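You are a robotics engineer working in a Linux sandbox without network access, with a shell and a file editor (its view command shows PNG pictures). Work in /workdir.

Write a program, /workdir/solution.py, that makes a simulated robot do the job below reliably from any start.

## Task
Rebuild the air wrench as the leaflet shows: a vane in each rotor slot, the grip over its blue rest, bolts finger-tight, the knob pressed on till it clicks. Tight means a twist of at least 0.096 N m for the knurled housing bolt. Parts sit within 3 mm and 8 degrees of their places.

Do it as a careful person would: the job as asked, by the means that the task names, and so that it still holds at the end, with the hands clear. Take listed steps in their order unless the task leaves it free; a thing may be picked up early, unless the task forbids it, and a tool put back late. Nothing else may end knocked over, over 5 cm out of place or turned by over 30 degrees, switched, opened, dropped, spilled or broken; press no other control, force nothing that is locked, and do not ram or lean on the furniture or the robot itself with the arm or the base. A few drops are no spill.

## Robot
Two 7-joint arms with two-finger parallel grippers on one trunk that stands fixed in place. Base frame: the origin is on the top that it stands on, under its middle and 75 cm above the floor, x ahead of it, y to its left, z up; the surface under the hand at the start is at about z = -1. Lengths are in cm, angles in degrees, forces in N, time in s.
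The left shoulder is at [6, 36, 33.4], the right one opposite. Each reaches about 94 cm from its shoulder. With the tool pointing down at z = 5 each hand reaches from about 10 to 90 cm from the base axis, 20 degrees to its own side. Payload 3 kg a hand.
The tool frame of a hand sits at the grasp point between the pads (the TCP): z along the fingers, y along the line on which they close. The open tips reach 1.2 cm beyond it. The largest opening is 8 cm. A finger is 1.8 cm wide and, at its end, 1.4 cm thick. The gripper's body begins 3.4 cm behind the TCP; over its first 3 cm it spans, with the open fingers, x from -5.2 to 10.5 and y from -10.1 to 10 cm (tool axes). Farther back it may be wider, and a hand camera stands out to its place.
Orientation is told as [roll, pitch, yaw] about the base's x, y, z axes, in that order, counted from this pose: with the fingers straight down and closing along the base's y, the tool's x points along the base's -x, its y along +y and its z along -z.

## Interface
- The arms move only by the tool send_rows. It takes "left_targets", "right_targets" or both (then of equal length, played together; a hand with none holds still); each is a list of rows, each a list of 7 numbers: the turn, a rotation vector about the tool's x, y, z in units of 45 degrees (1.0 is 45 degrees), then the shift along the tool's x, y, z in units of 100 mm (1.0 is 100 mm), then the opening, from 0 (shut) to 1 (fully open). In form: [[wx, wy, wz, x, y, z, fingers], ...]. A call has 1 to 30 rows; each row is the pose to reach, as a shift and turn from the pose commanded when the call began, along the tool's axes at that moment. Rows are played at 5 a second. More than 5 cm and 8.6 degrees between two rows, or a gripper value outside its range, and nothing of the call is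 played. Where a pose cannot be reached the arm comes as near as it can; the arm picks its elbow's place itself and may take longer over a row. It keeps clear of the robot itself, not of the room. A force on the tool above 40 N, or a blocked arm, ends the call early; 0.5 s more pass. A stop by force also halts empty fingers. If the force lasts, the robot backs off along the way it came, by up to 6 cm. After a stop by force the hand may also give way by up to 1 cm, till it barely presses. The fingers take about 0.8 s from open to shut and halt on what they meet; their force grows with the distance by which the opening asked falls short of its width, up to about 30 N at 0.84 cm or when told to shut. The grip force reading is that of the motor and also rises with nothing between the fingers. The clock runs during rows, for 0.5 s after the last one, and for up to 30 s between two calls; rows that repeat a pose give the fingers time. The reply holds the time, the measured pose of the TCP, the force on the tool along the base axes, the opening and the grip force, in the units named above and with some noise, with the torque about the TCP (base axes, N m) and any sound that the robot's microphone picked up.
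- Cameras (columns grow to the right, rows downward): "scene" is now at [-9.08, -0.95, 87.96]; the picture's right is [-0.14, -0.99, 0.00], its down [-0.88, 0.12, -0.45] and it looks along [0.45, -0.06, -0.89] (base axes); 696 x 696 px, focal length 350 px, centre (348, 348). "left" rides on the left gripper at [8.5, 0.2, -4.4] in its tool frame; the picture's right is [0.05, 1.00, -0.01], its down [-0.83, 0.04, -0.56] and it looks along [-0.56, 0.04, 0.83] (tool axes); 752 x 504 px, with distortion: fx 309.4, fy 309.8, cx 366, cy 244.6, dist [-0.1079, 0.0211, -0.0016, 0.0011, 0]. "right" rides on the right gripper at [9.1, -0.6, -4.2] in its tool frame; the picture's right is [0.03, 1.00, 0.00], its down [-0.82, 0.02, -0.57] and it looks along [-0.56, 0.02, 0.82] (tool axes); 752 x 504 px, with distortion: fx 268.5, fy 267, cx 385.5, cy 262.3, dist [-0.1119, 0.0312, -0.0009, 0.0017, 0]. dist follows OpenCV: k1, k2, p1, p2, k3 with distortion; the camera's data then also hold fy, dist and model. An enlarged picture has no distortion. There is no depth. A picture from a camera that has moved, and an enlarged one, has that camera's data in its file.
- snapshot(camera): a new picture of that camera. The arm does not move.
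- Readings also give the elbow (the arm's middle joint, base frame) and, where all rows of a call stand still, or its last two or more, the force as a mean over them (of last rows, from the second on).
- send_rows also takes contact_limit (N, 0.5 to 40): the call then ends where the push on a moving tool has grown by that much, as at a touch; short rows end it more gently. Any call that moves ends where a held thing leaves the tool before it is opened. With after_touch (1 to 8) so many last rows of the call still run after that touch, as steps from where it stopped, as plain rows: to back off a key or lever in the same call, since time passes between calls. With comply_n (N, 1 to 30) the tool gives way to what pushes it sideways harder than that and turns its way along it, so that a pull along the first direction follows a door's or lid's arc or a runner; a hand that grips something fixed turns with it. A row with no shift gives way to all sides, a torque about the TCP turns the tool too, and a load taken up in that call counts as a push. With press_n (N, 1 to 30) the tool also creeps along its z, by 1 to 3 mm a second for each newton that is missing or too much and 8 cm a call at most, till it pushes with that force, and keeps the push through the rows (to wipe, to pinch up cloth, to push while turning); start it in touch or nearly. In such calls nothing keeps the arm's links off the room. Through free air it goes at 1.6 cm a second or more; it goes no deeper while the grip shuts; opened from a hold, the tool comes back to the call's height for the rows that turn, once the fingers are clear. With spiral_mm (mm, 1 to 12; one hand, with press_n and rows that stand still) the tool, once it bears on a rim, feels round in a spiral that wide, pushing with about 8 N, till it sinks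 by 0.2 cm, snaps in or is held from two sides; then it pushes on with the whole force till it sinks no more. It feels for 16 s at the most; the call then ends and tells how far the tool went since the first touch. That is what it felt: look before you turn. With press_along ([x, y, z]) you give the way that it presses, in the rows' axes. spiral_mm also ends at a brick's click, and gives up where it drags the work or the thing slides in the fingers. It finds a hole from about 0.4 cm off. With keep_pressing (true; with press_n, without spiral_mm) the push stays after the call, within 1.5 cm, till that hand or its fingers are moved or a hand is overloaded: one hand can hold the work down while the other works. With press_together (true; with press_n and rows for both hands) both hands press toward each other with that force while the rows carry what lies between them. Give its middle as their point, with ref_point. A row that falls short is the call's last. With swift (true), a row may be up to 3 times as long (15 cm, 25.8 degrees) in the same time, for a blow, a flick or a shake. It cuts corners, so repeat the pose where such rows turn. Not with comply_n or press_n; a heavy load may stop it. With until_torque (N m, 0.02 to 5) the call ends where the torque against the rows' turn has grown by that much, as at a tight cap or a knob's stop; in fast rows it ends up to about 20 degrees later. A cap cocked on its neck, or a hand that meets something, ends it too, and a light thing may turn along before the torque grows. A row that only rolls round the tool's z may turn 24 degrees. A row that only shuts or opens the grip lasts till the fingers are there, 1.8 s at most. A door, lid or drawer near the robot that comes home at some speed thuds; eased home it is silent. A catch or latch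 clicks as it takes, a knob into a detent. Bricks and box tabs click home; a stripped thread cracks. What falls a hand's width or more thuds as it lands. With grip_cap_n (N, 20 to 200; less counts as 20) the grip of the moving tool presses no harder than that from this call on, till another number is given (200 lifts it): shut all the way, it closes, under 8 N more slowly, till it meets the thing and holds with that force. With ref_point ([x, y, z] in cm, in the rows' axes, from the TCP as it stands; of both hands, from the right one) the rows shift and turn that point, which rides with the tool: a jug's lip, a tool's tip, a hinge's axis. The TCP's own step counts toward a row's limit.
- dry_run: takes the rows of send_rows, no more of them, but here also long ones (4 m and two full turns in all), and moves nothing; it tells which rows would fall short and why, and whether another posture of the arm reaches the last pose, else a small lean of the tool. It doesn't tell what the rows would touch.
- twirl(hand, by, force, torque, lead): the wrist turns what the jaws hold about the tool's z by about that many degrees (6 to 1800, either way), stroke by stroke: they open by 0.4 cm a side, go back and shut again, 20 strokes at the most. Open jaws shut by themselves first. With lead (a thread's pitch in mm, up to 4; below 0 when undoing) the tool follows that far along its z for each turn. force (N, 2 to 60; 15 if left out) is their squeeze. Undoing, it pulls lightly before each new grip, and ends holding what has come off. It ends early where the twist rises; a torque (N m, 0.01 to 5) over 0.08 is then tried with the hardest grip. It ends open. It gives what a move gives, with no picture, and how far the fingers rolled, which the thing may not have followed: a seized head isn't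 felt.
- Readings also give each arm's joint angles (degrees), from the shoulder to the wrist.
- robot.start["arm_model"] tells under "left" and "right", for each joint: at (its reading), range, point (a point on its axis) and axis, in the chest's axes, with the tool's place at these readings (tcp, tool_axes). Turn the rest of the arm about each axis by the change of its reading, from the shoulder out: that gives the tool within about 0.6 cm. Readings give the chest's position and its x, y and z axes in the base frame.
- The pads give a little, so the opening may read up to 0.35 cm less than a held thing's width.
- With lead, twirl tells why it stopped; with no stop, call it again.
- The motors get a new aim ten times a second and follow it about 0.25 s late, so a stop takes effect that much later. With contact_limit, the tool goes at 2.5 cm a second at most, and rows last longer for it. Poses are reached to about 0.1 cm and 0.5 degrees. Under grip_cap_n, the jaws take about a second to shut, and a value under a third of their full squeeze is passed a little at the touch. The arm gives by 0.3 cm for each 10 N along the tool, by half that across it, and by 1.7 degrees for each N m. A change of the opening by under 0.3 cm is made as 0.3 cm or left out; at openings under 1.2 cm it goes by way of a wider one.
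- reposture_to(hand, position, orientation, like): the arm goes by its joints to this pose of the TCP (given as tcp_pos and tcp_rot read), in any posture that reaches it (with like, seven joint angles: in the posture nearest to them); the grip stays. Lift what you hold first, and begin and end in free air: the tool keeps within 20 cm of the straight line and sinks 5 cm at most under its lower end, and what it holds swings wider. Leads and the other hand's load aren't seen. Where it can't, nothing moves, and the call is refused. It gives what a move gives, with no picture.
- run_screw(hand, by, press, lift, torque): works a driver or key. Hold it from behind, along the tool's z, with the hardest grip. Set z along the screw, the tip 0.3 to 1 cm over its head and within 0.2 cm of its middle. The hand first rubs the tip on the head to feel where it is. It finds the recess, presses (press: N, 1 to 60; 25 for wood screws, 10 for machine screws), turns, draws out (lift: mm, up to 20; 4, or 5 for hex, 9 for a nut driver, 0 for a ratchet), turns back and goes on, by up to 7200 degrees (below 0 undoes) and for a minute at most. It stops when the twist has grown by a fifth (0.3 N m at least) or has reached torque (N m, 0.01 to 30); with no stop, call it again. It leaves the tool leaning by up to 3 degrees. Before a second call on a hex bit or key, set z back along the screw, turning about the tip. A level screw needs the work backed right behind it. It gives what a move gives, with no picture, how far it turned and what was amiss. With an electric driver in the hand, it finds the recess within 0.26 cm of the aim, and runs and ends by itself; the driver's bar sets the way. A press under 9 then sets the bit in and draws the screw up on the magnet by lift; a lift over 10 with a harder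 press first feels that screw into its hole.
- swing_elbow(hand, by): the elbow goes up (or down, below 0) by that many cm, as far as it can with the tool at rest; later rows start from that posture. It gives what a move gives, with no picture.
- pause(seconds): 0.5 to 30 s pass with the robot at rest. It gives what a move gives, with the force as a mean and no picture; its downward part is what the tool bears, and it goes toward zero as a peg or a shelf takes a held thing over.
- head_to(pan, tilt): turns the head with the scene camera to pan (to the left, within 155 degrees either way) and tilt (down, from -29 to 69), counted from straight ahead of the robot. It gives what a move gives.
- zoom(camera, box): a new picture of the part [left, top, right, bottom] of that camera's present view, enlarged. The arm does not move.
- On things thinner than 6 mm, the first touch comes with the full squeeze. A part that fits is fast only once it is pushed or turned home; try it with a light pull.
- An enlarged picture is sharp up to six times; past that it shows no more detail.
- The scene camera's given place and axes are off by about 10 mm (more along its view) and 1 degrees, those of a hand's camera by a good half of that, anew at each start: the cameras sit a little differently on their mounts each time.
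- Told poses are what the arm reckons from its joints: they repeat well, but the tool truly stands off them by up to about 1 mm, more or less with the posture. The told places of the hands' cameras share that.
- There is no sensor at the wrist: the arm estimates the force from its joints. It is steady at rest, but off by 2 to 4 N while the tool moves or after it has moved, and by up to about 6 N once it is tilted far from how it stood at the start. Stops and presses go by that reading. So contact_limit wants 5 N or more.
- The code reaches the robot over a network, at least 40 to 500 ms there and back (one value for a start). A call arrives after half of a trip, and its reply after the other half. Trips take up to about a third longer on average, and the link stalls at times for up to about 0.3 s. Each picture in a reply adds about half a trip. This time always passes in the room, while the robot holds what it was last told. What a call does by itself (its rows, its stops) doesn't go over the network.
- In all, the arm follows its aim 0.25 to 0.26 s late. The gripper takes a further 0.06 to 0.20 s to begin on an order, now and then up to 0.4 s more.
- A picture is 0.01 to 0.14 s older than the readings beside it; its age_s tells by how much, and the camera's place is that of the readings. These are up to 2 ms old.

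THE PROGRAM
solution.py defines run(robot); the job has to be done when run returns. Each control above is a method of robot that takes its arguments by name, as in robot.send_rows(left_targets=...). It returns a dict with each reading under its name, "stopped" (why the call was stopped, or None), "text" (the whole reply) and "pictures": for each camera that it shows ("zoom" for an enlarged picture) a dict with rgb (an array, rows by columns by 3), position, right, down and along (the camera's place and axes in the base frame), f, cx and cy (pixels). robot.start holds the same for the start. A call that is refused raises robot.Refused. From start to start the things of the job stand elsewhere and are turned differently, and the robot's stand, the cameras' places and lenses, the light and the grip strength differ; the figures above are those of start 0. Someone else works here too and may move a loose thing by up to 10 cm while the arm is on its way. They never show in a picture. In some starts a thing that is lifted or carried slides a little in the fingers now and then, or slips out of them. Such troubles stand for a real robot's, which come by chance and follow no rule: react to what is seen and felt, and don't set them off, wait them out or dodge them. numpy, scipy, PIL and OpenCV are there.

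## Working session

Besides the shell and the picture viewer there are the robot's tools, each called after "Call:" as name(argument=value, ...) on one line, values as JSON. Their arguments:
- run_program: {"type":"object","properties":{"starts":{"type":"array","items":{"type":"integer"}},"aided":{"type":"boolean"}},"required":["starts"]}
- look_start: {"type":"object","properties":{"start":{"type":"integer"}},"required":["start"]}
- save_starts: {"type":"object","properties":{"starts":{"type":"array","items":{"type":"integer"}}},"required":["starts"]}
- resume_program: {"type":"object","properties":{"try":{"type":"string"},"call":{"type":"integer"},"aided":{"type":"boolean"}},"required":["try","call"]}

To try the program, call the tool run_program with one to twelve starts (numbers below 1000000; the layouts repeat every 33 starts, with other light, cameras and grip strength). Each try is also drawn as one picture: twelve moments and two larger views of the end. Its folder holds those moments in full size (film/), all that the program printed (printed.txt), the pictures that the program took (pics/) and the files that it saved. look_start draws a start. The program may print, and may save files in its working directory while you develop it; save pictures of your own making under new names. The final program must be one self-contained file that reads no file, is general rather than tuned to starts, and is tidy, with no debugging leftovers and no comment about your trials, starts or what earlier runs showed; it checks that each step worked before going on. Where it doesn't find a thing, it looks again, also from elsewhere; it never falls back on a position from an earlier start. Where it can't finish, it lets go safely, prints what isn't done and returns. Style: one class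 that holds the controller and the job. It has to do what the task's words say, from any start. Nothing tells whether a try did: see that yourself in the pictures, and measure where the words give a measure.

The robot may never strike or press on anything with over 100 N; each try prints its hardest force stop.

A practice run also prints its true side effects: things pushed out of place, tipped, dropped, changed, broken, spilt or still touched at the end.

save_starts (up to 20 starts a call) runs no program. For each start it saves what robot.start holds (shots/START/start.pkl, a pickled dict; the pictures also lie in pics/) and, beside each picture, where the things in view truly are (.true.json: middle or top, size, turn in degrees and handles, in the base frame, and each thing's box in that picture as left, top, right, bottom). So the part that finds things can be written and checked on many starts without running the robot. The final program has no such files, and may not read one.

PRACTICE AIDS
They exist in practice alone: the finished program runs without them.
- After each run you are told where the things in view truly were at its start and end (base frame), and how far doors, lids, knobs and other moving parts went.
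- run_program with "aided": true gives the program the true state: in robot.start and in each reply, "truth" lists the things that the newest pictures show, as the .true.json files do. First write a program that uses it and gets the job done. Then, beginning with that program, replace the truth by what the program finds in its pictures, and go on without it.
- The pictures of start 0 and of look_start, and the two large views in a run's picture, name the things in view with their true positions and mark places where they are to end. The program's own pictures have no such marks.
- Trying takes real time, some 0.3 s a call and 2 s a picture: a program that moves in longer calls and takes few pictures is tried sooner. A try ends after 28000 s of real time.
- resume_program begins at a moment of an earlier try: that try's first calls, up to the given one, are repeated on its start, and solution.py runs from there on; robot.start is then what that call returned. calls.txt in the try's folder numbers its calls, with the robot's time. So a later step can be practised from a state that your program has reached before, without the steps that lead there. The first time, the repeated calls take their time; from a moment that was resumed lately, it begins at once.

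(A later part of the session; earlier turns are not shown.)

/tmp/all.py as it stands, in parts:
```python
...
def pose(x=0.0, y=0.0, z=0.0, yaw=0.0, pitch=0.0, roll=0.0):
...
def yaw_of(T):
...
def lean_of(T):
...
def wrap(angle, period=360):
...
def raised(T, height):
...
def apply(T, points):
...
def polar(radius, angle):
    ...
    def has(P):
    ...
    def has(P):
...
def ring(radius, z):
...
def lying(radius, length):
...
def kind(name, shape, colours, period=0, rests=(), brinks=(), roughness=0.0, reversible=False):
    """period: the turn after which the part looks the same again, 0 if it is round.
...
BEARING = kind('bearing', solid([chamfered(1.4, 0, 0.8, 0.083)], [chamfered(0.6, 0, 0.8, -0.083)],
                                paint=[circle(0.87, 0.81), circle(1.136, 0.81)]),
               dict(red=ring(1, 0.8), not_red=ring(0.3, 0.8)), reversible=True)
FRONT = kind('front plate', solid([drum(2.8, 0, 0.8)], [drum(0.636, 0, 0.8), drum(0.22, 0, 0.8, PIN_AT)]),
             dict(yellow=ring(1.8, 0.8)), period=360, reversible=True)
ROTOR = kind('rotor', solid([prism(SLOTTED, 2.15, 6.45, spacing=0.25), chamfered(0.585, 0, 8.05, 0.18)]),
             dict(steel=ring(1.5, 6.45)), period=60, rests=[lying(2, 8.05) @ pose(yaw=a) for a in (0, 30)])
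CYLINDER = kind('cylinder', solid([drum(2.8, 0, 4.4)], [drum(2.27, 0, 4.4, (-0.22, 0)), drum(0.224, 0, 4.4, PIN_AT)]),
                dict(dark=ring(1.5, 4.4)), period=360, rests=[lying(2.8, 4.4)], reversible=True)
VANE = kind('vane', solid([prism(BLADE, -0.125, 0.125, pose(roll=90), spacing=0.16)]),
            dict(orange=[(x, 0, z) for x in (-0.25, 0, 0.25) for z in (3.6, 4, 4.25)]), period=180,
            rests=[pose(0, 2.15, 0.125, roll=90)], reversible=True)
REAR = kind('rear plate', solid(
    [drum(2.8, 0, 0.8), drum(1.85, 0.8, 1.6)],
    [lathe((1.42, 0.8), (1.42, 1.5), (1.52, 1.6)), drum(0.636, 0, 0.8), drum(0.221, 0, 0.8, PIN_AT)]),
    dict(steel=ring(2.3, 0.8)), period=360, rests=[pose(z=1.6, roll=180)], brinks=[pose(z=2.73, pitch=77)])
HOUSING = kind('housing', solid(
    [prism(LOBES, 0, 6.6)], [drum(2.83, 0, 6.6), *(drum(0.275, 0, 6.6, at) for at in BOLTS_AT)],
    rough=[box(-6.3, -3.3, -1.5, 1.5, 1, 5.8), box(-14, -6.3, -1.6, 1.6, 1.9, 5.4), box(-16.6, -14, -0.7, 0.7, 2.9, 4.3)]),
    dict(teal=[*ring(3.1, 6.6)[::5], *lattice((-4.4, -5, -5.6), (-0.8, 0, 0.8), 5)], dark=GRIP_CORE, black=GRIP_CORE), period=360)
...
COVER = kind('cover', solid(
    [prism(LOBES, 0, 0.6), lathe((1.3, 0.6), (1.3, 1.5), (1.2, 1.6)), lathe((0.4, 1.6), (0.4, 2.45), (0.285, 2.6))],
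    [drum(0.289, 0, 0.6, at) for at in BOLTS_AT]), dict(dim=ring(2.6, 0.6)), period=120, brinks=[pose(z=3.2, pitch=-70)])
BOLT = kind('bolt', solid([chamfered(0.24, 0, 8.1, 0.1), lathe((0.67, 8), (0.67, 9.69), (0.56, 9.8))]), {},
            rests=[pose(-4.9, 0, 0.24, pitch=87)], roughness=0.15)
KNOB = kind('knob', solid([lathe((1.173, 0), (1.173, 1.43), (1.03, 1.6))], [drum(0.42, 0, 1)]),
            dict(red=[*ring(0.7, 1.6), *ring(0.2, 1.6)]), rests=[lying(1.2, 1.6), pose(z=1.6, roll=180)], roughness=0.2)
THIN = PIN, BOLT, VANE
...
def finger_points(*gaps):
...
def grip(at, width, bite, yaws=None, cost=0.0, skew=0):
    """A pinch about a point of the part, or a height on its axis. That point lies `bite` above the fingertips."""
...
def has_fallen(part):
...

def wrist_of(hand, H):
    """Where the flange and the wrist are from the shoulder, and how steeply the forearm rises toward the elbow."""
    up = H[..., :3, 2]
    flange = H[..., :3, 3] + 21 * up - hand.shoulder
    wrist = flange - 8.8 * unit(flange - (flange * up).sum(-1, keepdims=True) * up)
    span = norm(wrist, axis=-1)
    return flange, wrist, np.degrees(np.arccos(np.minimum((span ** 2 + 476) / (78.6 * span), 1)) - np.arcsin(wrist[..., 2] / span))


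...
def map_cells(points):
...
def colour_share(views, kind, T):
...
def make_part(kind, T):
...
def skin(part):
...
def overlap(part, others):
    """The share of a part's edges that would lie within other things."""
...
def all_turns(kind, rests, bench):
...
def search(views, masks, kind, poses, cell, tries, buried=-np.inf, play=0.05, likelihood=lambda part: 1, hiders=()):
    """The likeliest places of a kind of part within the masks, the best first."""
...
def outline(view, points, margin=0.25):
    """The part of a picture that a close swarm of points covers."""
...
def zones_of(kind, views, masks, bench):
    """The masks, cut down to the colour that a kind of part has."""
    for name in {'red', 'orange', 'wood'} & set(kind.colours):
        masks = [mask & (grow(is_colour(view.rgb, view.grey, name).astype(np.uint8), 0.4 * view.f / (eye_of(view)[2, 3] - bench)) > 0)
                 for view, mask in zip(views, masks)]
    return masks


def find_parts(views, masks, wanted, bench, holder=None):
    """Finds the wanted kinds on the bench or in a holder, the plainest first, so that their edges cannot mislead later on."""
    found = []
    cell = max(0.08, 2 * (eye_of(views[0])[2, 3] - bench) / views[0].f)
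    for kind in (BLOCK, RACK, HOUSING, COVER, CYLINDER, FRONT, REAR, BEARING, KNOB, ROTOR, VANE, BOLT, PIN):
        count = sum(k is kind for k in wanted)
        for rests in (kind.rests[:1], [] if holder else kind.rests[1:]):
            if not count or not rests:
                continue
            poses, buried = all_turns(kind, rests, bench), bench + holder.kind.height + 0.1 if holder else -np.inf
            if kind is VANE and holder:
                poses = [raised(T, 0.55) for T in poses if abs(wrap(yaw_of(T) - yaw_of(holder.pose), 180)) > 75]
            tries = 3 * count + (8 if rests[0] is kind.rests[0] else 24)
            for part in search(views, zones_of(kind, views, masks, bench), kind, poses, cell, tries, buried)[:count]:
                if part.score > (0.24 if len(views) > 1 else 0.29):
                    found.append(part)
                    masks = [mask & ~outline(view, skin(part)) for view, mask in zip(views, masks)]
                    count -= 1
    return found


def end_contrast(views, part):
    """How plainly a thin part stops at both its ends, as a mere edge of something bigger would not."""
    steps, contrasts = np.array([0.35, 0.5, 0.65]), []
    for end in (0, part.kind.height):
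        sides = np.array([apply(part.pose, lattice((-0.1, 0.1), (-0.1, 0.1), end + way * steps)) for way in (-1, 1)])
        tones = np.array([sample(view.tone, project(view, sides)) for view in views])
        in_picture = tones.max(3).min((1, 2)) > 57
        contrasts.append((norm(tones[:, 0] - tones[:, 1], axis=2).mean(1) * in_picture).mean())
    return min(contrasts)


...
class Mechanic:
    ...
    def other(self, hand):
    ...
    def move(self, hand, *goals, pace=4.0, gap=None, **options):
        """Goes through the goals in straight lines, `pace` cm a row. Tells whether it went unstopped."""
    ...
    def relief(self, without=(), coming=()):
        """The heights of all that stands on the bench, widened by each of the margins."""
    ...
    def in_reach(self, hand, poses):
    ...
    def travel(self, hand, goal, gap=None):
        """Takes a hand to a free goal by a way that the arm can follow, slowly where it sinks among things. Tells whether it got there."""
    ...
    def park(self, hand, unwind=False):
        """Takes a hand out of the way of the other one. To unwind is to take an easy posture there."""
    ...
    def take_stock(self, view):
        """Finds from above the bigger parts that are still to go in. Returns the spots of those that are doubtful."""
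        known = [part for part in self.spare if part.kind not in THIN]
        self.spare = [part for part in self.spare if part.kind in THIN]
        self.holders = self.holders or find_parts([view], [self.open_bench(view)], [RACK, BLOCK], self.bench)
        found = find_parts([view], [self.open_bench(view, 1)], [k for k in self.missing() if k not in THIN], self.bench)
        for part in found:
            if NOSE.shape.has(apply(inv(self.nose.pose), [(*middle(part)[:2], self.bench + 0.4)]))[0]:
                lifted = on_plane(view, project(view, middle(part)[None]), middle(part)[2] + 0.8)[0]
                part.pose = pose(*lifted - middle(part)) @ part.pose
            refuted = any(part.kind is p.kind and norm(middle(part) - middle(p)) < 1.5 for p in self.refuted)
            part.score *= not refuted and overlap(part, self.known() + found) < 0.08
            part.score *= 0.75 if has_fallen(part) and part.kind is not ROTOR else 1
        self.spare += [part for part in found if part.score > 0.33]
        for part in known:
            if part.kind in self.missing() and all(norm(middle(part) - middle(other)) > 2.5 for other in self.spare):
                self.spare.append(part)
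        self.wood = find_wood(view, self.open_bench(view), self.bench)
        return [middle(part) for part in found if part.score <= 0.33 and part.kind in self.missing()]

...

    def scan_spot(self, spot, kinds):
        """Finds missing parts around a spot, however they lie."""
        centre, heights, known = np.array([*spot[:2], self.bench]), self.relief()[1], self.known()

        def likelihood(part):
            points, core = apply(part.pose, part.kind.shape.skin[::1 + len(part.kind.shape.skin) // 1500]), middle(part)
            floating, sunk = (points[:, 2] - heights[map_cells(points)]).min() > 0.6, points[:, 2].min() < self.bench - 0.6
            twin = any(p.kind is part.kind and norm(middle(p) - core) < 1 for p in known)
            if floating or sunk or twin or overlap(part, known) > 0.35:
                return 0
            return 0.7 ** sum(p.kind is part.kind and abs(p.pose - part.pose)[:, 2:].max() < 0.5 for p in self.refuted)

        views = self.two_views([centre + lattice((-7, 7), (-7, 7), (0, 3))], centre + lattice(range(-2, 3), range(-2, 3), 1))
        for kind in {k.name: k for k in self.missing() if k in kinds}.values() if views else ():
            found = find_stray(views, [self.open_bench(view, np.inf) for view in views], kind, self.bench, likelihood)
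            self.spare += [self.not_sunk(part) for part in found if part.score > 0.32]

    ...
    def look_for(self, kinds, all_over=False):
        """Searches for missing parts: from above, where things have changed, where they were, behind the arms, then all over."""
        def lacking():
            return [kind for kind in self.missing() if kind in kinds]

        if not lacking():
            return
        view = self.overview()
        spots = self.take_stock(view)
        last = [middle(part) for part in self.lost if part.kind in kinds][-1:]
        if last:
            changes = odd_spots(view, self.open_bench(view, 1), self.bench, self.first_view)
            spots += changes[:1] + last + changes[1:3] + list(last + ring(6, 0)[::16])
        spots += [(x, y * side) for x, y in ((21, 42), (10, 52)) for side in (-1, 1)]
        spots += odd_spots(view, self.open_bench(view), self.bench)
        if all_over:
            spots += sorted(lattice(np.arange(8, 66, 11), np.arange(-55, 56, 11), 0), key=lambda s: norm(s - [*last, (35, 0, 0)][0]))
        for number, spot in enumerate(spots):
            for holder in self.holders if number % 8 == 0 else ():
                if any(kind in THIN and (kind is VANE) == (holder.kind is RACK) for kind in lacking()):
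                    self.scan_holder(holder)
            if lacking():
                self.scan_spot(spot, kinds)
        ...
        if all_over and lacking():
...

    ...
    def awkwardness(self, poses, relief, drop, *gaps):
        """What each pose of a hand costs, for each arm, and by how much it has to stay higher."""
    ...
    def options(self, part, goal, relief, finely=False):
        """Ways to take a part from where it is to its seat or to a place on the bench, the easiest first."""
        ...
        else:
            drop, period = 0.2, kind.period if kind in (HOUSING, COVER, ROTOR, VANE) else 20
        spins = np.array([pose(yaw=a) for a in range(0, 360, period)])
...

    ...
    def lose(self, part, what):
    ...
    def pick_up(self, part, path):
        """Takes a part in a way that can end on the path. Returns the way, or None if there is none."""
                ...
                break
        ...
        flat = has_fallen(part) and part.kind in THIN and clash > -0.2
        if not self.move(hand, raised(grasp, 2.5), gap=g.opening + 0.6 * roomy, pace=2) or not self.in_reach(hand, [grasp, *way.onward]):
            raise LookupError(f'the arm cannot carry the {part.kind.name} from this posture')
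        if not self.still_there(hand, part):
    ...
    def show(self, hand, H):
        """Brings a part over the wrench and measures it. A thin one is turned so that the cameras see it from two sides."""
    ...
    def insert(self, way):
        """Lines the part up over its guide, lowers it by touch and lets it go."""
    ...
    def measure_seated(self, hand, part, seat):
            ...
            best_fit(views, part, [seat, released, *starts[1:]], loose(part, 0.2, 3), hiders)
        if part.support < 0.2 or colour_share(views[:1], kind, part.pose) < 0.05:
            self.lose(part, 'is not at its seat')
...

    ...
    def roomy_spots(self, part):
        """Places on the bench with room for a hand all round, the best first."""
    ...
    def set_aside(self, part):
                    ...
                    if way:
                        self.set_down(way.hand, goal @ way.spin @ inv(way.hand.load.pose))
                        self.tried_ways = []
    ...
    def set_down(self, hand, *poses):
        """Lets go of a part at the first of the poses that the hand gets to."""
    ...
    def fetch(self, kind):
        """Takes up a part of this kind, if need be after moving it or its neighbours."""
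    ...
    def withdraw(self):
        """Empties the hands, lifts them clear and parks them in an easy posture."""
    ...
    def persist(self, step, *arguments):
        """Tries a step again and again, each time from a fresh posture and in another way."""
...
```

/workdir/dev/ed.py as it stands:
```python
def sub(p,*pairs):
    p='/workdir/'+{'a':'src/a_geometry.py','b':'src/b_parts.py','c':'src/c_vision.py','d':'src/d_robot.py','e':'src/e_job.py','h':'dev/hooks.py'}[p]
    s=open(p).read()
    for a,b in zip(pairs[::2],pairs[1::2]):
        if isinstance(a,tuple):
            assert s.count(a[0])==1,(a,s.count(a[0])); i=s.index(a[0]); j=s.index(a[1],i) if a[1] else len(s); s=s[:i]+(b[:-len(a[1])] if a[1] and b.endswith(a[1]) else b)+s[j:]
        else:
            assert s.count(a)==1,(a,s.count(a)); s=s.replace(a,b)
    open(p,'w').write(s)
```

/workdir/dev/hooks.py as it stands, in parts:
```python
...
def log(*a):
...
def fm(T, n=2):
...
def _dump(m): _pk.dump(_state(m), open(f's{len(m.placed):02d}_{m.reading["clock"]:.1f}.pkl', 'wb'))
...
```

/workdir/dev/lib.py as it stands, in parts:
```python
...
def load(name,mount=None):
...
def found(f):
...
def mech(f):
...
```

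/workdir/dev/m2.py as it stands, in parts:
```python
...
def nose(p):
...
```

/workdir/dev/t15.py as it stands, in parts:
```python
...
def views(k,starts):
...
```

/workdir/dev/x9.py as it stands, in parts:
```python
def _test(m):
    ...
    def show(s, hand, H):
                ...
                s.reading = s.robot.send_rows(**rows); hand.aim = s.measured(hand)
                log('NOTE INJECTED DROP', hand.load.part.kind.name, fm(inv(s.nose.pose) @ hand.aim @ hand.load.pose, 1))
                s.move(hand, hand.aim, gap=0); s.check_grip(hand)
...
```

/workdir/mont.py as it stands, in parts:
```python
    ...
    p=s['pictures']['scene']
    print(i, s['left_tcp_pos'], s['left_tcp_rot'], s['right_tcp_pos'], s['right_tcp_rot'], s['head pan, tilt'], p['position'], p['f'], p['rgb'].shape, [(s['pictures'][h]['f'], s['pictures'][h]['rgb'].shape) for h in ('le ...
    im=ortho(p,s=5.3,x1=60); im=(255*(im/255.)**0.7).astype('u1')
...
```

```bash
cd /workdir/dev; export OMP_NUM_THREADS=1; cat > e29.py <<'E'
from ed import sub
sub('c', "for name in {'red', 'orange', 'wood'} & set(kind.colours):", "for name in {'red', 'orange', 'wood', 'teal'} & set(kind.colours):",
("        count = sum(k is kind for k in wanted)\n", "def end_contrast"),
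'''        count, candidates = sum(k is kind for k in wanted), []
        for rests in (kind.rests[:1], [] if holder else kind.rests[1:]):
            if not rests or sum(part.score > 0.45 for part in candidates) == count:
                continue
            poses, buried = all_turns(kind, rests, bench), bench + holder.kind.height + 0.1 if holder else -np.inf
            if kind is VANE and holder:
                poses = [raised(T, 0.55) for T in poses if abs(wrap(yaw_of(T) - yaw_of(holder.pose), 180)) > 75]
            tries = 3 * count + (8 if rests[0] is kind.rests[0] else 24)
            candidates += search(views, zones_of(kind, views, masks, bench), kind, poses, cell, tries, buried)[:count]
        for part in sorted(candidates, key=credit, reverse=True)[:count]:
            if part.score > (0.24 if len(views) > 1 else 0.29):
                found.append(part)
                masks = [mask & ~outline(view, skin(part)) for view, mask in zip(views, masks)]
    return found


def credit(part):
    """A find counts for less if it has a part lying that usually stands."""
    return part.score * (0.75 if has_fallen(part) and part.kind is not ROTOR else 1)


def end_contrast''')
sub('d', """            part.score *= not refuted and overlap(part, self.known() + found) < 0.08
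            part.score *= 0.75 if has_fallen(part) and part.kind is not ROTOR else 1
""", """            part.score = credit(part) * (not refuted and overlap(part, self.known() + found) < 0.08)
""",
'''    def scan_spot(self, spot, kinds):
        """Finds missing parts around a spot, however they lie."""
        centre, heights, known = np.array([*spot[:2], self.bench]), self.relief()[1], self.known()
''', '''    def scan_spot(self, centre, kinds):
        """Finds missing parts around a spot on the bench or on the wrench, however they lie."""
        heights, known = self.relief()[1], self.known()
''',
"kind, self.bench, likelihood)", "kind, centre[2], likelihood)",
"""        for number, spot in enumerate(spots):
""", """        spots = [np.array([*spot[:2], self.bench]) for spot in spots]
        if last:
            rim = apply(self.nose.pose, ring(2.55, 0))
            top = np.array([*self.nose.pose[:2, 3], np.median(self.relief()[0][map_cells(rim)])])
            spots.insert(1 if norm(last[0] - top) < 8 else 6, top)
        for number, spot in enumerate(spots):
""")
sub('e', "            drop, period = 0.2, kind.period if", "            drop, period = 2.5 if lean_of(part.pose) > 110 else 0.2, kind.period if",
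"self.set_down(way.hand, goal @ way.spin @ inv(way.hand.load.pose))",
"self.set_down(way.hand, raised(goal, min(2 * way.lift, way.lift + 0.6)) @ way.spin @ inv(way.hand.load.pose))",
"if part.support < 0.2 or colour_share(views[:1], kind, part.pose) < 0.05:",
"if part.support < 0.2 or colour_share(views[:1], kind, part.pose) < (0.9 if kind is KNOB and not self.clicked else 0.05):",
"""        if not self.move(hand, raised(grasp, 2.5), gap=g.opening + 0.6 * roomy, pace=2) or not self.in_reach(hand, [grasp, *way.onward]):
""", """        ready = self.move(hand, last_stop(part, grasp, g), gap=g.opening + 0.6 * roomy, pace=2)
        if not ready or not self.in_reach(hand, [grasp, *way.onward]):
""")
sub('b', "brinks=[pose(z=2.73, pitch=77)]", "brinks=[pose(z=2.66, pitch=72)]",
"def wrist_of(", '''def last_stop(part, grasp, g):
    """Where the last step toward a grasp begins: straight above it, or back along the fingers if the part overhangs them."""
    way_down = apply(grasp, finger_points(g.opening + 0.6))[:, None] + np.outer((1, 1.5, 2, 2.5), (0, 0, 1))
    overhung = has_fallen(part) and part.kind.shape.has(apply(inv(part.pose), way_down.reshape(-1, 3))).any()
    return grasp @ pose(z=2.5) if overhung else raised(grasp, 2.5)


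def wrist_of(''')
E
python3 e29.py
cat > t64.py <<'E'
from lib import *
n=0
for f in sorted(glob.glob('/workdir/runs/05[234]*/f*.pkl')):
    vs,ms,wanted,bench,fallen=pickle.load(open(f,'rb'))
    if len(vs)>1 or 'housing' not in wanted: continue
    run=f.split('/')[-2]
    if run==globals().get('last') and run not in('054_start31','054_start86'): continue
    last=run
    if run=='054_start86' and not 1400<int(f[-8:-4])<2100: continue
    vs,ms,wanted,bench,_=found(f)
    r=find_parts(vs,ms,[k for k in wanted if k in (HOUSING,REAR,ROTOR,KNOB,COVER,CYLINDER,FRONT,BEARING)],bench)
    print(run[:3],run[9:],f[-8:-4],' '.join(f'{p.kind.name[:3]}({p.pose[0,3]:.0f},{p.pose[1,3]:.0f} l{lean_of(p.pose):.0f}){p.score:.2f}' for p in r if p.kind in (HOUSING,REAR,ROTOR,KNOB)),flush=True)
E
time python3 t64.py
```

```text
052 11 0127 hou(41,-25 l9)0.74 rea(56,-25 l0)0.74 kno(30,24 l0)0.47 rot(29,-15 l0)0.59
052 12 0127 hou(39,-25 l1)0.72 rea(59,-25 l0)0.71 kno(44,31 l0)0.50 rot(48,9 l0)0.55
052 15 0130 hou(41,-27 l1)0.70 rea(7,12 l0)0.68 kno(46,15 l0)0.52 rot(38,-24 l90)0.41
052 17 0162 hou(31,-32 l9)0.74 rea(15,5 l0)0.62 kno(17,34 l0)0.42 rot(53,-21 l0)0.42
052 2 0122 hou(35,-42 l1)0.74 rea(32,29 l1)0.72 kno(14,13 l0)0.41 rot(20,-43 l0)0.53
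052 22 0127 hou(35,-22 l10)0.74 rea(40,57 l0)0.61 kno(31,34 l0)0.42
052 23 0119 hou(36,-12 l1)0.71 rea(28,45 l0)0.63 kno(14,26 l0)0.41
052 3 0127 hou(31,-18 l9)0.66 rea(46,-14 l0)0.58 kno(42,54 l0)0.56 rot(27,-1 l1)0.58
052 59 0122 hou(41,-52 l0)0.69 rea(45,-19 l1)0.71 kno(50,-0 l0)0.60 rot(30,-38 l90)0.39
052 7 0122 hou(39,-48 l10)0.68 rea(26,17 l0)0.68 kno(29,-3 l0)0.43 rot(30,-17 l89)0.39
053 11 0073 hou(41,-25 l9)0.76 rea(56,-25 l0)0.74 kno(30,24 l0)0.45 rot(29,-15 l0)0.58
053 15 0072 hou(41,-27 l1)0.72 rea(7,12 l0)0.69 kno(46,15 l0)0.50 rot(38,-24 l90)0.40
053 17 0072 hou(31,-32 l9)0.74 rea(15,5 l1)0.64 kno(17,34 l0)0.41 rot(53,-21 l0)0.48
053 20 0072 hou(46,-52 l10)0.74 rea(46,15 l0)0.74 kno(43,4 l0)0.52 rot(18,-39 l0)0.58
053 22 0073 hou(35,-22 l10)0.72 rea(40,57 l0)0.61 kno(31,34 l0)0.42 rot(34,19 l0)0.43
053 7 0072 hou(39,-48 l10)0.62 rea(26,17 l0)0.66 kno(29,-3 l0)0.43 rot(30,-17 l90)0.42
054 27 0072 hou(44,-34 l10)0.73 rea(64,-27 l0)0.66 kno(42,25 l0)0.50 rot(33,3 l1)0.52
054 28 0073 hou(34,-37 l0)0.74 rea(50,-32 l0)0.72 kno(14,10 l0)0.48 rot(43,-5 l0)0.60
054 29 0072 hou(44,-31 l1)0.70 rea(42,41 l0)0.66 kno(20,3 l0)0.39 rot(24,-19 l0)0.55
054 30 0072 hou(35,-39 l10)0.76 rea(52,-29 l0)0.73 kno(24,22 l0)0.41 rot(8,-18 l0)0.59
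054 31 0073 hou(32,-28 l1)0.75 rea(48,-30 l0)0.74 kno(44,-4 l0)0.58 rot(30,8 l0)0.53
054 31 0127 hou(32,-28 l1)0.75 rea(48,-30 l0)0.76 kno(44,-4 l0)0.55 rot(30,8 l0)0.48
054 31 0358 hou(32,-28 l1)0.75 rea(48,-30 l0)0.76 kno(44,-4 l0)0.49 rot(30,8 l0)0.55
054 31 1120 hou(52,9 l90)0.76 kno(44,-4 l0)0.51
054 31 1160 hou(52,9 l90)0.79 kno(44,-4 l0)0.55
054 31 1210 hou(52,9 l90)0.80 kno(44,-4 l0)0.57
054 31 1232 hou(52,9 l90)0.80 kno(45,-4 l0)0.59
054 31 1299 hou(53,9 l90)0.79 kno(45,-4 l0)0.54
054 31 1351 hou(53,9 l90)0.79 kno(45,-4 l0)0.58
054 31 1373 hou(53,9 l90)0.79 kno(45,-4 l0)0.58
054 31 1430 hou(53,9 l90)0.80 kno(44,-4 l0)0.54
054 31 1452 hou(53,9 l90)0.78 kno(44,-4 l0)0.52
054 31 1520 hou(54,9 l90)0.77 kno(44,-4 l0)0.55
054 31 1542 hou(54,9 l90)0.76 kno(44,-4 l0)0.55
054 31 1603 hou(55,10 l90)0.79 kno(44,-4 l0)0.54
054 31 1625 hou(55,10 l90)0.77 kno(44,-4 l0)0.52
054 31 1684 hou(55,10 l90)0.74 kno(45,-4 l0)0.61
054 31 1706 hou(55,10 l90)0.73 kno(45,-4 l0)0.59
054 31 1774 hou(55,8 l90)0.74 kno(44,-4 l0)0.56
054 31 1828 hou(55,8 l90)0.79 kno(45,-4 l0)0.56
054 31 1876 hou(55,8 l90)0.71 kno(45,-4 l0)0.59
054 31 1898 hou(55,8 l90)0.72 kno(45,-4 l0)0.55
054 31 1970 hou(56,7 l90)0.74 kno(44,-4 l0)0.58
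054 31 1992 hou(56,7 l90)0.73 kno(44,-4 l0)0.55
054 32 0072 hou(45,-31 l9)0.74 rea(23,25 l0)0.66 kno(42,42 l0)0.56 rot(15,-0 l0)0.67
054 86 1416 hou(46,-52 l10)0.73 rea(42,10 l180)0.72 kno(43,3 l0)0.50
054 86 1460 hou(46,-52 l10)0.75 rea(42,10 l180)0.71 kno(43,3 l0)0.56
054 86 1482 hou(46,-52 l10)0.77 rea(42,10 l180)0.71 kno(43,3 l0)0.52
054 86 1614 hou(46,-52 l10)0.76 rea(43,17 l180)0.69 kno(56,32 l0)0.60
054 86 1658 hou(46,-52 l10)0.76 rea(43,17 l180)0.67 kno(56,32 l0)0.60
054 86 1680 hou(46,-52 l10)0.73 rea(43,17 l180)0.68 kno(56,32 l0)0.58
054 86 1793 hou(46,-52 l10)0.76 rea(40,14 l180)0.73 kno(56,32 l0)0.60
054 86 1836 hou(46,-52 l10)0.75 rea(40,14 l180)0.75 kno(56,32 l0)0.59
054 86 1858 hou(46,-52 l10)0.74 rea(40,14 l180)0.74 kno(56,32 l0)0.61
054 86 1918 hou(46,-52 l10)0.77 rea(37,12 l180)0.73 kno(56,32 l0)0.61
054 86 1940 hou(46,-52 l10)0.76 rea(37,12 l179)0.73 kno(56,32 l0)0.58
Still running in the background as job /tmp/bash_jobs.1000/83e18f398b84 (pid 6386).
```

```bash
kill -- -$(cat /tmp/bash_jobs.1000/83e18f398b84/pid) 2>/dev/null; cd /workdir/dev; export OMP_NUM_THREADS=1; cat > t65.py <<'E'
from lib import *
m=mech('/workdir/runs/054_start86/s11_1835.9.pkl')
def rest(kind,T):
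    P=apply(T,kind.shape.skin); return pose(45,28,m.bench-P[:,2].min())@T
cases=[(REAR,pose(roll=180)),(REAR,pose(pitch=90)),(KNOB,pose(roll=180)),(KNOB,pose(pitch=90)),(COVER,pose(pitch=-147)),(COVER,pose(pitch=-90)),(HOUSING,HOUSING.rests[1]),(HOUSING,HOUSING.rests[2]),(HOUSING,pose(roll=180,pitch=-6)),(CYLINDER,pose(pitch=90)),(BEARING,pose(pitch=90)),(FRONT,pose(pitch=90)),(BOLT,pose(pitch=180)),(ROTOR,pose(pitch=180))]
for kind,T in cases:
  s=f'{kind.name} l{lean_of(T):.0f}:'
  for yaw in (0,100,220):
    part=make_part(kind,rest(kind,pose(yaw=yaw)@T)); relief=m.relief([part])
    rests = [] if kind in THIN or (kind is ROTOR and has_fallen(part)) else kind.rests[:1]
    rests = rests+(list(kind.brinks) or [T for T in kind.rests if 45 < lean_of(T) < 135][:1])
    s+=' |'
    for R in rests:
        o=sorted([w for a in ((0,120,240) if lean_of(R)>45 or kind is HOUSING else (0,)) for w in m.options(part,pose(45,30,m.bench,a)@R,relief)[:1]],key=lambda w:w.cost)
        s+=f' l{lean_of(R):.0f}:'+(f'c{o[0].cost:.0f} w{o[0].grip.width} t{lean_of(o[0].pick):.0f}/{lean_of(o[0].put):.0f} lift{o[0].lift:.1f}' if o else '-')
  print(s,flush=True)
E
time timeout 570 python3 t65.py
```

```text
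rear plate l180: | l0:- l72:c17 w5.6 t55/53 lift2.2 | l0:- l72:c17 w5.6 t55/53 lift2.2 | l0:- l72:c17 w5.6 t55/53 lift2.2
rear plate l90: | l0:c10 w5.6 t40/50 lift0.0 l72:c1 w5.6 t10/8 lift0.0 | l0:c9 w5.6 t40/50 lift0.0 l72:c1 w5.6 t10/8 lift0.0 | l0:c9 w5.6 t60/30 lift0.0 l72:c1 w5.6 t10/8 lift0.0
knob l180: | l0:- l90:c11 w2.35 t45/45 lift2.4 | l0:- l90:c11 w2.35 t45/45 lift2.4 | l0:- l90:c11 w2.35 t45/45 lift2.4
knob l90: | l0:- l90:c0 w2.35 t0/0 lift0.0 | l0:- l90:c1 w2.35 t10/10 lift0.0 | l0:- l90:c1 w2.35 t10/10 lift0.0
cover l147: | l0:- l70:c10 w7.6 t52/43 lift0.4 | l0:- l70:c13 w7.6 t43/50 lift0.6 | l0:- l70:c13 w7.6 t38/54 lift1.0
cover l90: | l0:c13 w2.6 t40/50 lift0.0 l70:c1 w2.6 t0/20 lift0.0 | l0:c6 w2.6 t60/30 lift0.0 l70:c1 w2.6 t0/20 lift0.0 | l0:c6 w2.6 t40/50 lift0.0 l70:c1 w2.6 t0/20 lift0.0
housing l90: | l5:c12 w0.72 t46/45 lift0.0 l90:c0 w4.8 t0/0 lift0.0 | l5:- l90:c0 w4.8 t0/0 lift0.0 | l5:c14 w0.72 t36/55 lift0.0 l90:c0 w4.8 t0/0 lift0.0
housing l90: | l5:c12 w0.72 t41/50 lift0.0 l90:- | l5:c17 w0.72 t36/55 lift0.0 l90:- | l5:c20 w0.72 t31/60 lift0.0 l90:-
housing l174: | l5:- l90:c9 w0.72 t50/41 lift0.0 | l5:- l90:c9 w0.72 t40/51 lift0.0 | l5:- l90:c9 w0.72 t45/46 lift0.0
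cylinder l90: | l0:c6 w5.6 t36/55 lift0.0 l90:c1 w4.4 t0/0 lift0.0 | l0:c6 w5.6 t35/55 lift0.0 l90:c1 w5.6 t0/0 lift0.0 | l0:c6 w5.6 t36/55 lift0.0 l90:c1 w4.4 t0/0 lift0.0
bearing l90: | l0:- | l0:- | l0:-
front plate l90: | l0:c9 w5.6 t40/50 lift0.0 | l0:c9 w5.6 t40/50 lift0.0 | l0:c9 w5.6 t60/30 lift0.0
bolt l180: | l87:c7 w0.48 t50/43 lift0.8 | l87:c7 w0.48 t50/43 lift0.8 | l87:c7 w0.48 t50/43 lift0.8
rotor l180: | l90:c6 w4 t55/35 lift0.0 | l90:c6 w4 t55/35 lift0.0 | l90:c6 w4 t55/35 lift0.0
real	1m3.239s
user	1m2.760s
sys	0m0.391s
```

```bash
cd /workdir/dev; export OMP_NUM_THREADS=1; cat > e30.py <<'E'
from ed import sub
sub('e', "rests += kind.brinks or [T for T in kind.rests if 45 < lean_of(T) < 135][:1 + (kind is HOUSING)]",
"rests += [*kind.brinks, *[T for T in kind.rests if 45 < lean_of(T) < 135][:1 + (kind is HOUSING)]]")
sub('b', "dict(red=ring(1, 0.8), not_red=ring(0.3, 0.8)), reversible=True)", "dict(red=ring(1, 0.8), not_red=ring(0.3, 0.8)), brinks=[pose(z=1, pitch=45)], reversible=True)",
"""            dict(red=[*ring(0.7, 1.6), *ring(0.2, 1.6)]), rests=[lying(1.2, 1.6), pose(z=1.6, roll=180)], roughness=0.2)""",
"""            dict(red=[*ring(0.7, 1.6), *ring(0.2, 1.6)]), rests=[lying(1.2, 1.6), pose(z=1.6, roll=180)],
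            brinks=[pose(z=0.6, pitch=30)], roughness=0.2)""")
E
python3 e30.py; cat > x15.py <<'E'
def _test(m):
    global PARKING
    m.persist(m.get_to_know_the_bench)
    PARKING = PARKING[:6]
    seed = int(abs(m.robot.start['left_tcp_pos'][0]) * 100) + _SALT
    rng = np.random.default_rng(seed)
    Mechanic.way_in = lambda s, kind: [raised(s.nose.pose, 6), raised(s.nose.pose, 4.5)]
    def drop(kind):
        m.look_for([kind], all_over=True)
        part = next(p for p in m.spare if p.kind is kind)
        for k in range(30):
            spot = m.nose.pose[:3, 3] + (*polar(rng.uniform(7, 18), rng.uniform(0, 360)), 6 + 2 * (kind is HOUSING))
            tilt = rng.choice([-1, 1]) * (rng.uniform(85, 108) if kind in (REAR, COVER, KNOB) else rng.uniform(40, 60))
            goal = pose(*spot, rng.uniform(0, 360), roll=tilt)
            if spot[0] > 48 or not m.options(part, goal, m.relief([part])): continue
            way = m.pick_up(part, [goal])
            if way:
                hand = way.hand
                m.travel(hand, goal @ way.spin @ inv(hand.load.pose))
                log('NOTE INJECTED DROP', kind.name, fm(hand.aim @ hand.load.pose, 1))
                m.move(hand, hand.aim, gap=hand.load.grip.opening + 1)
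                m.move(hand, hand.aim @ pose(z=5))
                hand.load = None
                try: m.lose(part, 'dropped')
                except LookupError: return
    def recover(kind):
        log('===== rec', kind.name, 'wall', round(_time.time() - _ST.t0)); _dump(m)
        way = m.fetch(kind); hand = way.hand; part = hand.load.part
        m.show(hand, raised(m.nose.pose, 9.2) @ way.spin @ inv(hand.load.pose))
        log('NOTE RECOVERED', kind.name, fm(part.pose), round(part.support, 2))
        rest = kind.rests[kind in THIN]
        H = pose(z=m.bench) @ pose(*-apply(rest, kind.shape.skin.mean(0)) * (1, 1, 0)) @ rest @ inv(hand.load.pose)
        P = np.array([pose(*spot[:2], yaw=a) @ H for spot in m.roomy_spots(part) for a in range(0, 360, 30)])
        costs, lifts = m.awkwardness(P, m.relief([part]), 9, hand.load.grip.opening)
        costs = costs[int(hand is m.hands[1])]
        m.park(m.other(hand))
        m.set_down(hand, *[raised(P[k], lifts[k] * 1.3) for k in np.argsort(costs)[:6]])
    others = [REAR, COVER, KNOB, CYLINDER]
    for kind in [HOUSING] + [others[k] for k in rng.permutation(3)][:_N]:
        try:
            log('===== drop', kind.name); m.persist(drop, kind); m.withdraw()
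            def rec(kind):
                try: recover(kind)
                except Exception as e: log('TROUBLE', repr(e), *([] if type(e) is LookupError else [_tb.format_exc()])); raise
            m.persist(rec, kind)
        except RuntimeError as e:
            log('NOTE GAVE UP', kind.name, e); m.persist(m.withdraw)
_SALT = 0; _N = 3; _CAP = 3600
E
python3 build.py x15.py
```

```text
2351 lines
```

Call:
run_program(starts=[31,86,3,12,27,30])

```text
start 31: the program ran to its end; ended at 1483 s after 943 calls; force stops 0; side effects: none; picture: runs/055_start31/film.png
truly, at the start (base frame, cm): motor bearing middle [12.5, 17.7, -0.6], turned -111.0 degrees; brass front plate middle [26.5, 27.5, -0.6], turned 35.0 degrees; slotted rotor middle [30.3, 8.1, 3.9], turned 134.0 degrees; dark motor cylinder middle [41.0, 25.1, 1.2], turned -121.0 degrees; silver rear plate middle [48.3, -29.5, -0.2], turned 159.0 degrees; motor bearing middle [32.3, 48.5, -0.6], turned 25.0 degrees; teal wrench housing middle [32.6, -21.8, 2.3], turned -96.0 degrees; black back cover middle [31.2, 36.5, 0.3], turned -150.0 degrees; knurled housing bolt middle [21.9, -20.4, 3.9], turned -94.0 degrees; knurled housing bolt middle [21.7, -24.3, 3.9], turned -94.0 degrees; knurled housing bolt middle [21.4, -28.4, 3.9], turned -94.0 degrees; red power knob middle [44.3, -4.1, -0.2], turned 29.0 degrees; leaflet middle [60.8, 0.2, 11.9], turned -97.0 degrees
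truly, at the end (base frame, cm): motor bearing middle [12.5, 17.7, -0.6], turned -111.0 degrees; dowel pin middle [22.1, -16.5, 2.3], turned -94.0 degrees; brass front plate middle [26.4, 27.5, -0.6], turned 35.0 degrees; slotted rotor middle [30.3, 8.1, 3.9], turned 134.0 degrees; dark motor cylinder middle [40.8, 25.9, 1.2], turned -118.0 degrees; rotor vane middle [22.8, 8.3, 1.8], turned -4.0 degrees; rotor vane middle [22.5, 4.8, 1.8], turned -4.0 degrees; rotor vane middle [22.3, 1.4, 1.8], turned -4.0 degrees; silver rear plate middle [42.2, -46.0, -0.2], turned -147.0 degrees; motor bearing middle [32.3, 48.5, -0.6], turned 25.0 degrees; teal wrench housing middle [55.4, 38.6, 1.8], turned -120.0 degrees; black back cover middle [44.0, 46.4, 0.3], turned 60.0 degrees; knurled housing bolt middle [21.9, -20.4, 3.9], turned -94.0 degrees; knurled housing bolt middle [21.7, -24.3, 3.9], turned -94.0 degrees; knurled housing bolt middle [21.4, -28.4, 3.9], turned -94.0 degrees; red power knob middle [56.0, -44.0, -0.2], turned 58.0 degrees

start 86: the program ran to its end; ended at 1529 s after 924 calls; force stops 0; side effects: none; picture: runs/055_start86/film.png
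truly, at the start (base frame, cm): motor bearing middle [29.1, -7.8, 0.3], turned -49.0 degrees; brass front plate middle [14.2, 16.0, 0.3], turned -92.0 degrees; dark motor cylinder middle [18.6, 6.0, 2.1], turned -33.0 degrees; silver rear plate middle [45.7, 15.2, 0.7], turned 32.0 degrees; motor bearing middle [40.4, 29.4, 0.3], turned 123.0 degrees; teal wrench housing middle [47.6, -45.6, 2.7], turned -107.0 degrees; black back cover middle [47.9, -28.8, 1.2], turned 2.0 degrees; knurled housing bolt middle [23.7, -34.0, 4.8], turned -96.0 degrees; knurled housing bolt middle [23.3, -38.0, 4.8], turned -96.0 degrees; knurled housing bolt middle [22.9, -41.9, 4.8], turned -96.0 degrees; red power knob middle [43.0, 4.1, 0.7], turned -159.0 degrees; leaflet middle [66.0, -11.0, 12.8], turned -91.0 degrees
truly, at the end (base frame, cm): motor bearing middle [29.1, -7.8, 0.3], turned -49.0 degrees; brass front plate middle [14.2, 16.0, 0.3], turned -92.0 degrees; dark motor cylinder middle [18.6, 6.0, 2.1], turned -33.0 degrees; rotor vane middle [26.7, 5.2, 2.7], turned -6.0 degrees; rotor vane middle [26.4, 1.8, 2.7], turned -6.0 degrees; rotor vane middle [26.0, -1.7, 2.7], turned -6.0 degrees; rotor vane middle [25.6, -5.2, 2.7], turned -6.0 degrees; rotor vane middle [25.3, -8.7, 2.7], turned -6.0 degrees; rotor vane middle [25.4, -14.2, 2.7], turned -9.0 degrees; silver rear plate middle [45.9, -41.8, 0.7], turned -90.0 degrees; motor bearing middle [40.4, 29.4, 0.3], turned 123.0 degrees; teal wrench housing middle [55.6, 24.6, 2.7], turned 30.0 degrees; black back cover middle [47.8, 41.7, 1.2], turned -150.0 degrees; knurled housing bolt middle [23.7, -34.0, 4.8], turned -96.0 degrees; red power knob middle [48.1, 10.0, 0.7], turned 109.0 degrees; leaflet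 middle [66.5, -11.2, 12.8], turned -92.0 degrees

start 3: the program ran to its end; ended at 2485 s after 1138 calls; force stops 0; side effects: wrench cover was dropped, not set down; picture: runs/055_start3/film.png
truly, at the start (base frame, cm): motor bearing middle [29.0, 23.2, -0.4], turned -46.0 degrees; brass front plate middle [28.6, 36.6, -0.4], turned 57.0 degrees; slotted rotor middle [27.6, -1.1, 3.3], turned -30.0 degrees; dark motor cylinder middle [41.3, 24.5, 1.4], turned 147.0 degrees; silver rear plate middle [46.2, -14.3, 0.0], turned 74.0 degrees; motor bearing middle [10.2, 15.5, -0.4], turned -30.0 degrees; teal wrench housing middle [31.7, -24.3, 2.0], turned 93.0 degrees; black back cover middle [44.7, 8.9, 0.5], turned 72.0 degrees; knurled housing bolt middle [22.2, -17.4, 4.1], turned -93.0 degrees; knurled housing bolt middle [22.0, -21.4, 4.1], turned -93.0 degrees; knurled housing bolt middle [21.8, -25.4, 4.1], turned -93.0 degrees; red power knob middle [42.1, 53.9, 0.0], turned -165.0 degrees; leaflet middle [61.9, 16.2, 12.1], turned -88.0 degrees
truly, at the end (base frame, cm): dowel pin middle [22.2, -13.3, 2.5], turned -93.0 degrees; brass front plate middle [28.6, 36.6, -0.4], turned 57.0 degrees; slotted rotor middle [27.6, -1.1, 3.3], turned -29.0 degrees; dark motor cylinder middle [41.3, 24.5, 1.4], turned 147.0 degrees; silver rear plate middle [43.9, -41.9, 0.0], turned -120.0 degrees; motor bearing middle [10.2, 15.5, -0.4], turned -30.0 degrees; teal wrench housing middle [59.4, -23.4, 2.0], turned -118.0 degrees; black back cover middle [27.5, -8.5, 0.3], turned 46.0 degrees; knurled housing bolt middle [22.2, -17.4, 4.1], turned -93.0 degrees; knurled housing bolt middle [22.0, -21.4, 4.1], turned -93.0 degrees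; knurled housing bolt middle [21.8, -25.4, 4.1], turned -93.0 degrees; red power knob middle [40.0, -25.9, 0.0], turned 131.0 degrees; leaflet middle [61.9, 16.2, 12.1], turned -88.0 degrees
EXC

start 12: the program ran to its end; ended at 2166 s after 1083 calls; force stops 0; side effects: none; picture: runs/055_start12/film.png
truly, at the start (base frame, cm): motor bearing middle [43.5, 26.5, -0.2], turned 65.0 degrees; brass front plate middle [15.5, 18.9, -0.2], turned -81.0 degrees; slotted rotor middle [47.6, 8.7, 3.5], turned -80.0 degrees; dark motor cylinder middle [38.2, 21.0, 1.6], turned -154.0 degrees; silver rear plate middle [59.1, -25.3, 0.2], turned 70.0 degrees; motor bearing middle [30.3, 20.4, -0.2], turned 156.0 degrees; teal wrench housing middle [37.2, -18.7, 2.7], turned -73.0 degrees; black back cover middle [34.8, 38.2, 0.7], turned 34.0 degrees; knurled housing bolt middle [23.7, -22.1, 4.3], turned -96.0 degrees; knurled housing bolt middle [23.3, -26.1, 4.3], turned -96.0 degrees; knurled housing bolt middle [22.9, -30.1, 4.3], turned -96.0 degrees; red power knob middle [44.3, 30.7, 0.2], turned -103.0 degrees; leaflet middle [66.3, 8.2, 13.0], turned -97.0 degrees
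truly, at the end (base frame, cm): motor bearing middle [43.5, 26.5, -0.2], turned 65.0 degrees; brass front plate middle [15.5, 18.9, -0.2], turned -81.0 degrees; slotted rotor middle [47.6, 8.7, 3.5], turned -80.0 degrees; dark motor cylinder middle [38.2, 21.0, 1.6], turned -154.0 degrees; rotor vane middle [26.7, 17.1, 2.1], turned -6.0 degrees; rotor vane middle [26.3, 13.6, 2.1], turned -6.0 degrees; rotor vane middle [25.9, 10.1, 2.1], turned -6.0 degrees; rotor vane middle [25.6, 6.7, 2.1], turned -6.0 degrees; rotor vane middle [25.3, 3.2, 2.1], turned -6.0 degrees; rotor vane middle [23.5, -6.7, -0.5], turned 111.0 degrees; silver rear plate middle [56.0, 44.0, 0.2], turned -117.0 degrees; motor bearing middle [30.3, 20.4, -0.2], turned 156.0 degrees; teal wrench housing middle [45.6, -29.3, 2.2], turned -120.0 degrees; black back cover middle [46.4, -12.0, 0.7], turned 0.0 degrees; knurled housing bolt middle [23.7, -22.1, 4.3], turned -96.0 degrees; knurled housing bolt middle [23.3, -26.1, 4.3], turned -96.0 degrees

start 27: the program ran to its end; ended at 1881 s after 763 calls; force stops 0; side effects: wrench housing was dropped, not set down; picture: runs/055_start27/film.png
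truly, at the start (base frame, cm): motor bearing middle [45.4, -8.8, -0.2], turned 150.0 degrees; brass front plate middle [24.6, 29.1, -0.2], turned 8.0 degrees; slotted rotor middle [33.0, 3.0, 4.3], turned 151.0 degrees; dark motor cylinder middle [15.6, -6.6, 1.6], turned -133.0 degrees; silver rear plate middle [63.7, -26.8, 0.2], turned -97.0 degrees; motor bearing middle [37.1, 33.0, -0.2], turned -146.0 degrees; teal wrench housing middle [45.1, -40.9, 2.2], turned 100.0 degrees; black back cover middle [26.2, 18.0, 0.7], turned 168.0 degrees; knurled housing bolt middle [30.3, -28.8, 4.3], turned -83.0 degrees; knurled housing bolt middle [30.7, -32.8, 4.3], turned -83.0 degrees; knurled housing bolt middle [31.2, -36.7, 4.3], turned -83.0 degrees; red power knob middle [41.5, 24.7, 0.2], turned -75.0 degrees; leaflet middle [61.4, 9.5, 12.0], turned -72.0 degrees
truly, at the end (base frame, cm): motor bearing middle [58.0, -46.0, -0.2], turned -170.0 degrees; brass front plate middle [24.6, 29.1, -0.2], turned 8.0 degrees; slotted rotor middle [47.9, -36.0, 3.5], turned 150.0 degrees; dark motor cylinder middle [49.8, 42.0, 1.6], turned -120.0 degrees; silver rear plate middle [63.7, -26.8, 0.2], turned -97.0 degrees; motor bearing middle [37.1, 33.0, -0.2], turned -146.0 degrees; teal wrench housing middle [23.4, -1.8, 4.4], turned -39.0 degrees; black back cover middle [26.2, 18.0, 0.7], turned 168.0 degrees; knurled housing bolt middle [30.3, -28.8, 4.3], turned -83.0 degrees; knurled housing bolt middle [30.7, -32.8, 4.3], turned -83.0 degrees; knurled housing bolt middle [31.2, -36.7, 4.3], turned -83.0 degrees; red power knob middle [41.5, 24.7, 0.2], turned -75.0 degrees; leaflet middle [61.4, 9.5, 12.0], turned -72.0 degrees
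EXC

start 30: the program ran to its end; ended at 3172 s after 1369 calls; force stops 1, the hardest at 40 N; side effects: none; picture: runs/055_start30/film.png
truly, at the start (base frame, cm): motor bearing middle [31.7, 28.3, -0.2], turned 91.0 degrees; brass front plate middle [45.4, 35.3, -0.2], turned -21.0 degrees; slotted rotor middle [7.7, -18.0, 3.4], turned 125.0 degrees; dark motor cylinder middle [47.9, -1.3, 1.6], turned -48.0 degrees; silver rear plate middle [51.6, -28.5, 0.2], turned 59.0 degrees; motor bearing middle [35.9, 23.4, -0.2], turned 105.0 degrees; teal wrench housing middle [37.2, -33.2, 2.1], turned -115.0 degrees; black back cover middle [31.5, 48.5, 0.7], turned 22.0 degrees; knurled housing bolt middle [26.1, -22.0, 4.3], turned -93.0 degrees; knurled housing bolt middle [25.9, -26.0, 4.3], turned -93.0 degrees; knurled housing bolt middle [25.7, -30.0, 4.3], turned -93.0 degrees; red power knob middle [23.7, 22.5, 0.2], turned -126.0 degrees; leaflet middle [66.2, 6.8, 13.6], turned -97.0 degrees
truly, at the end (base frame, cm): 
EXC
```

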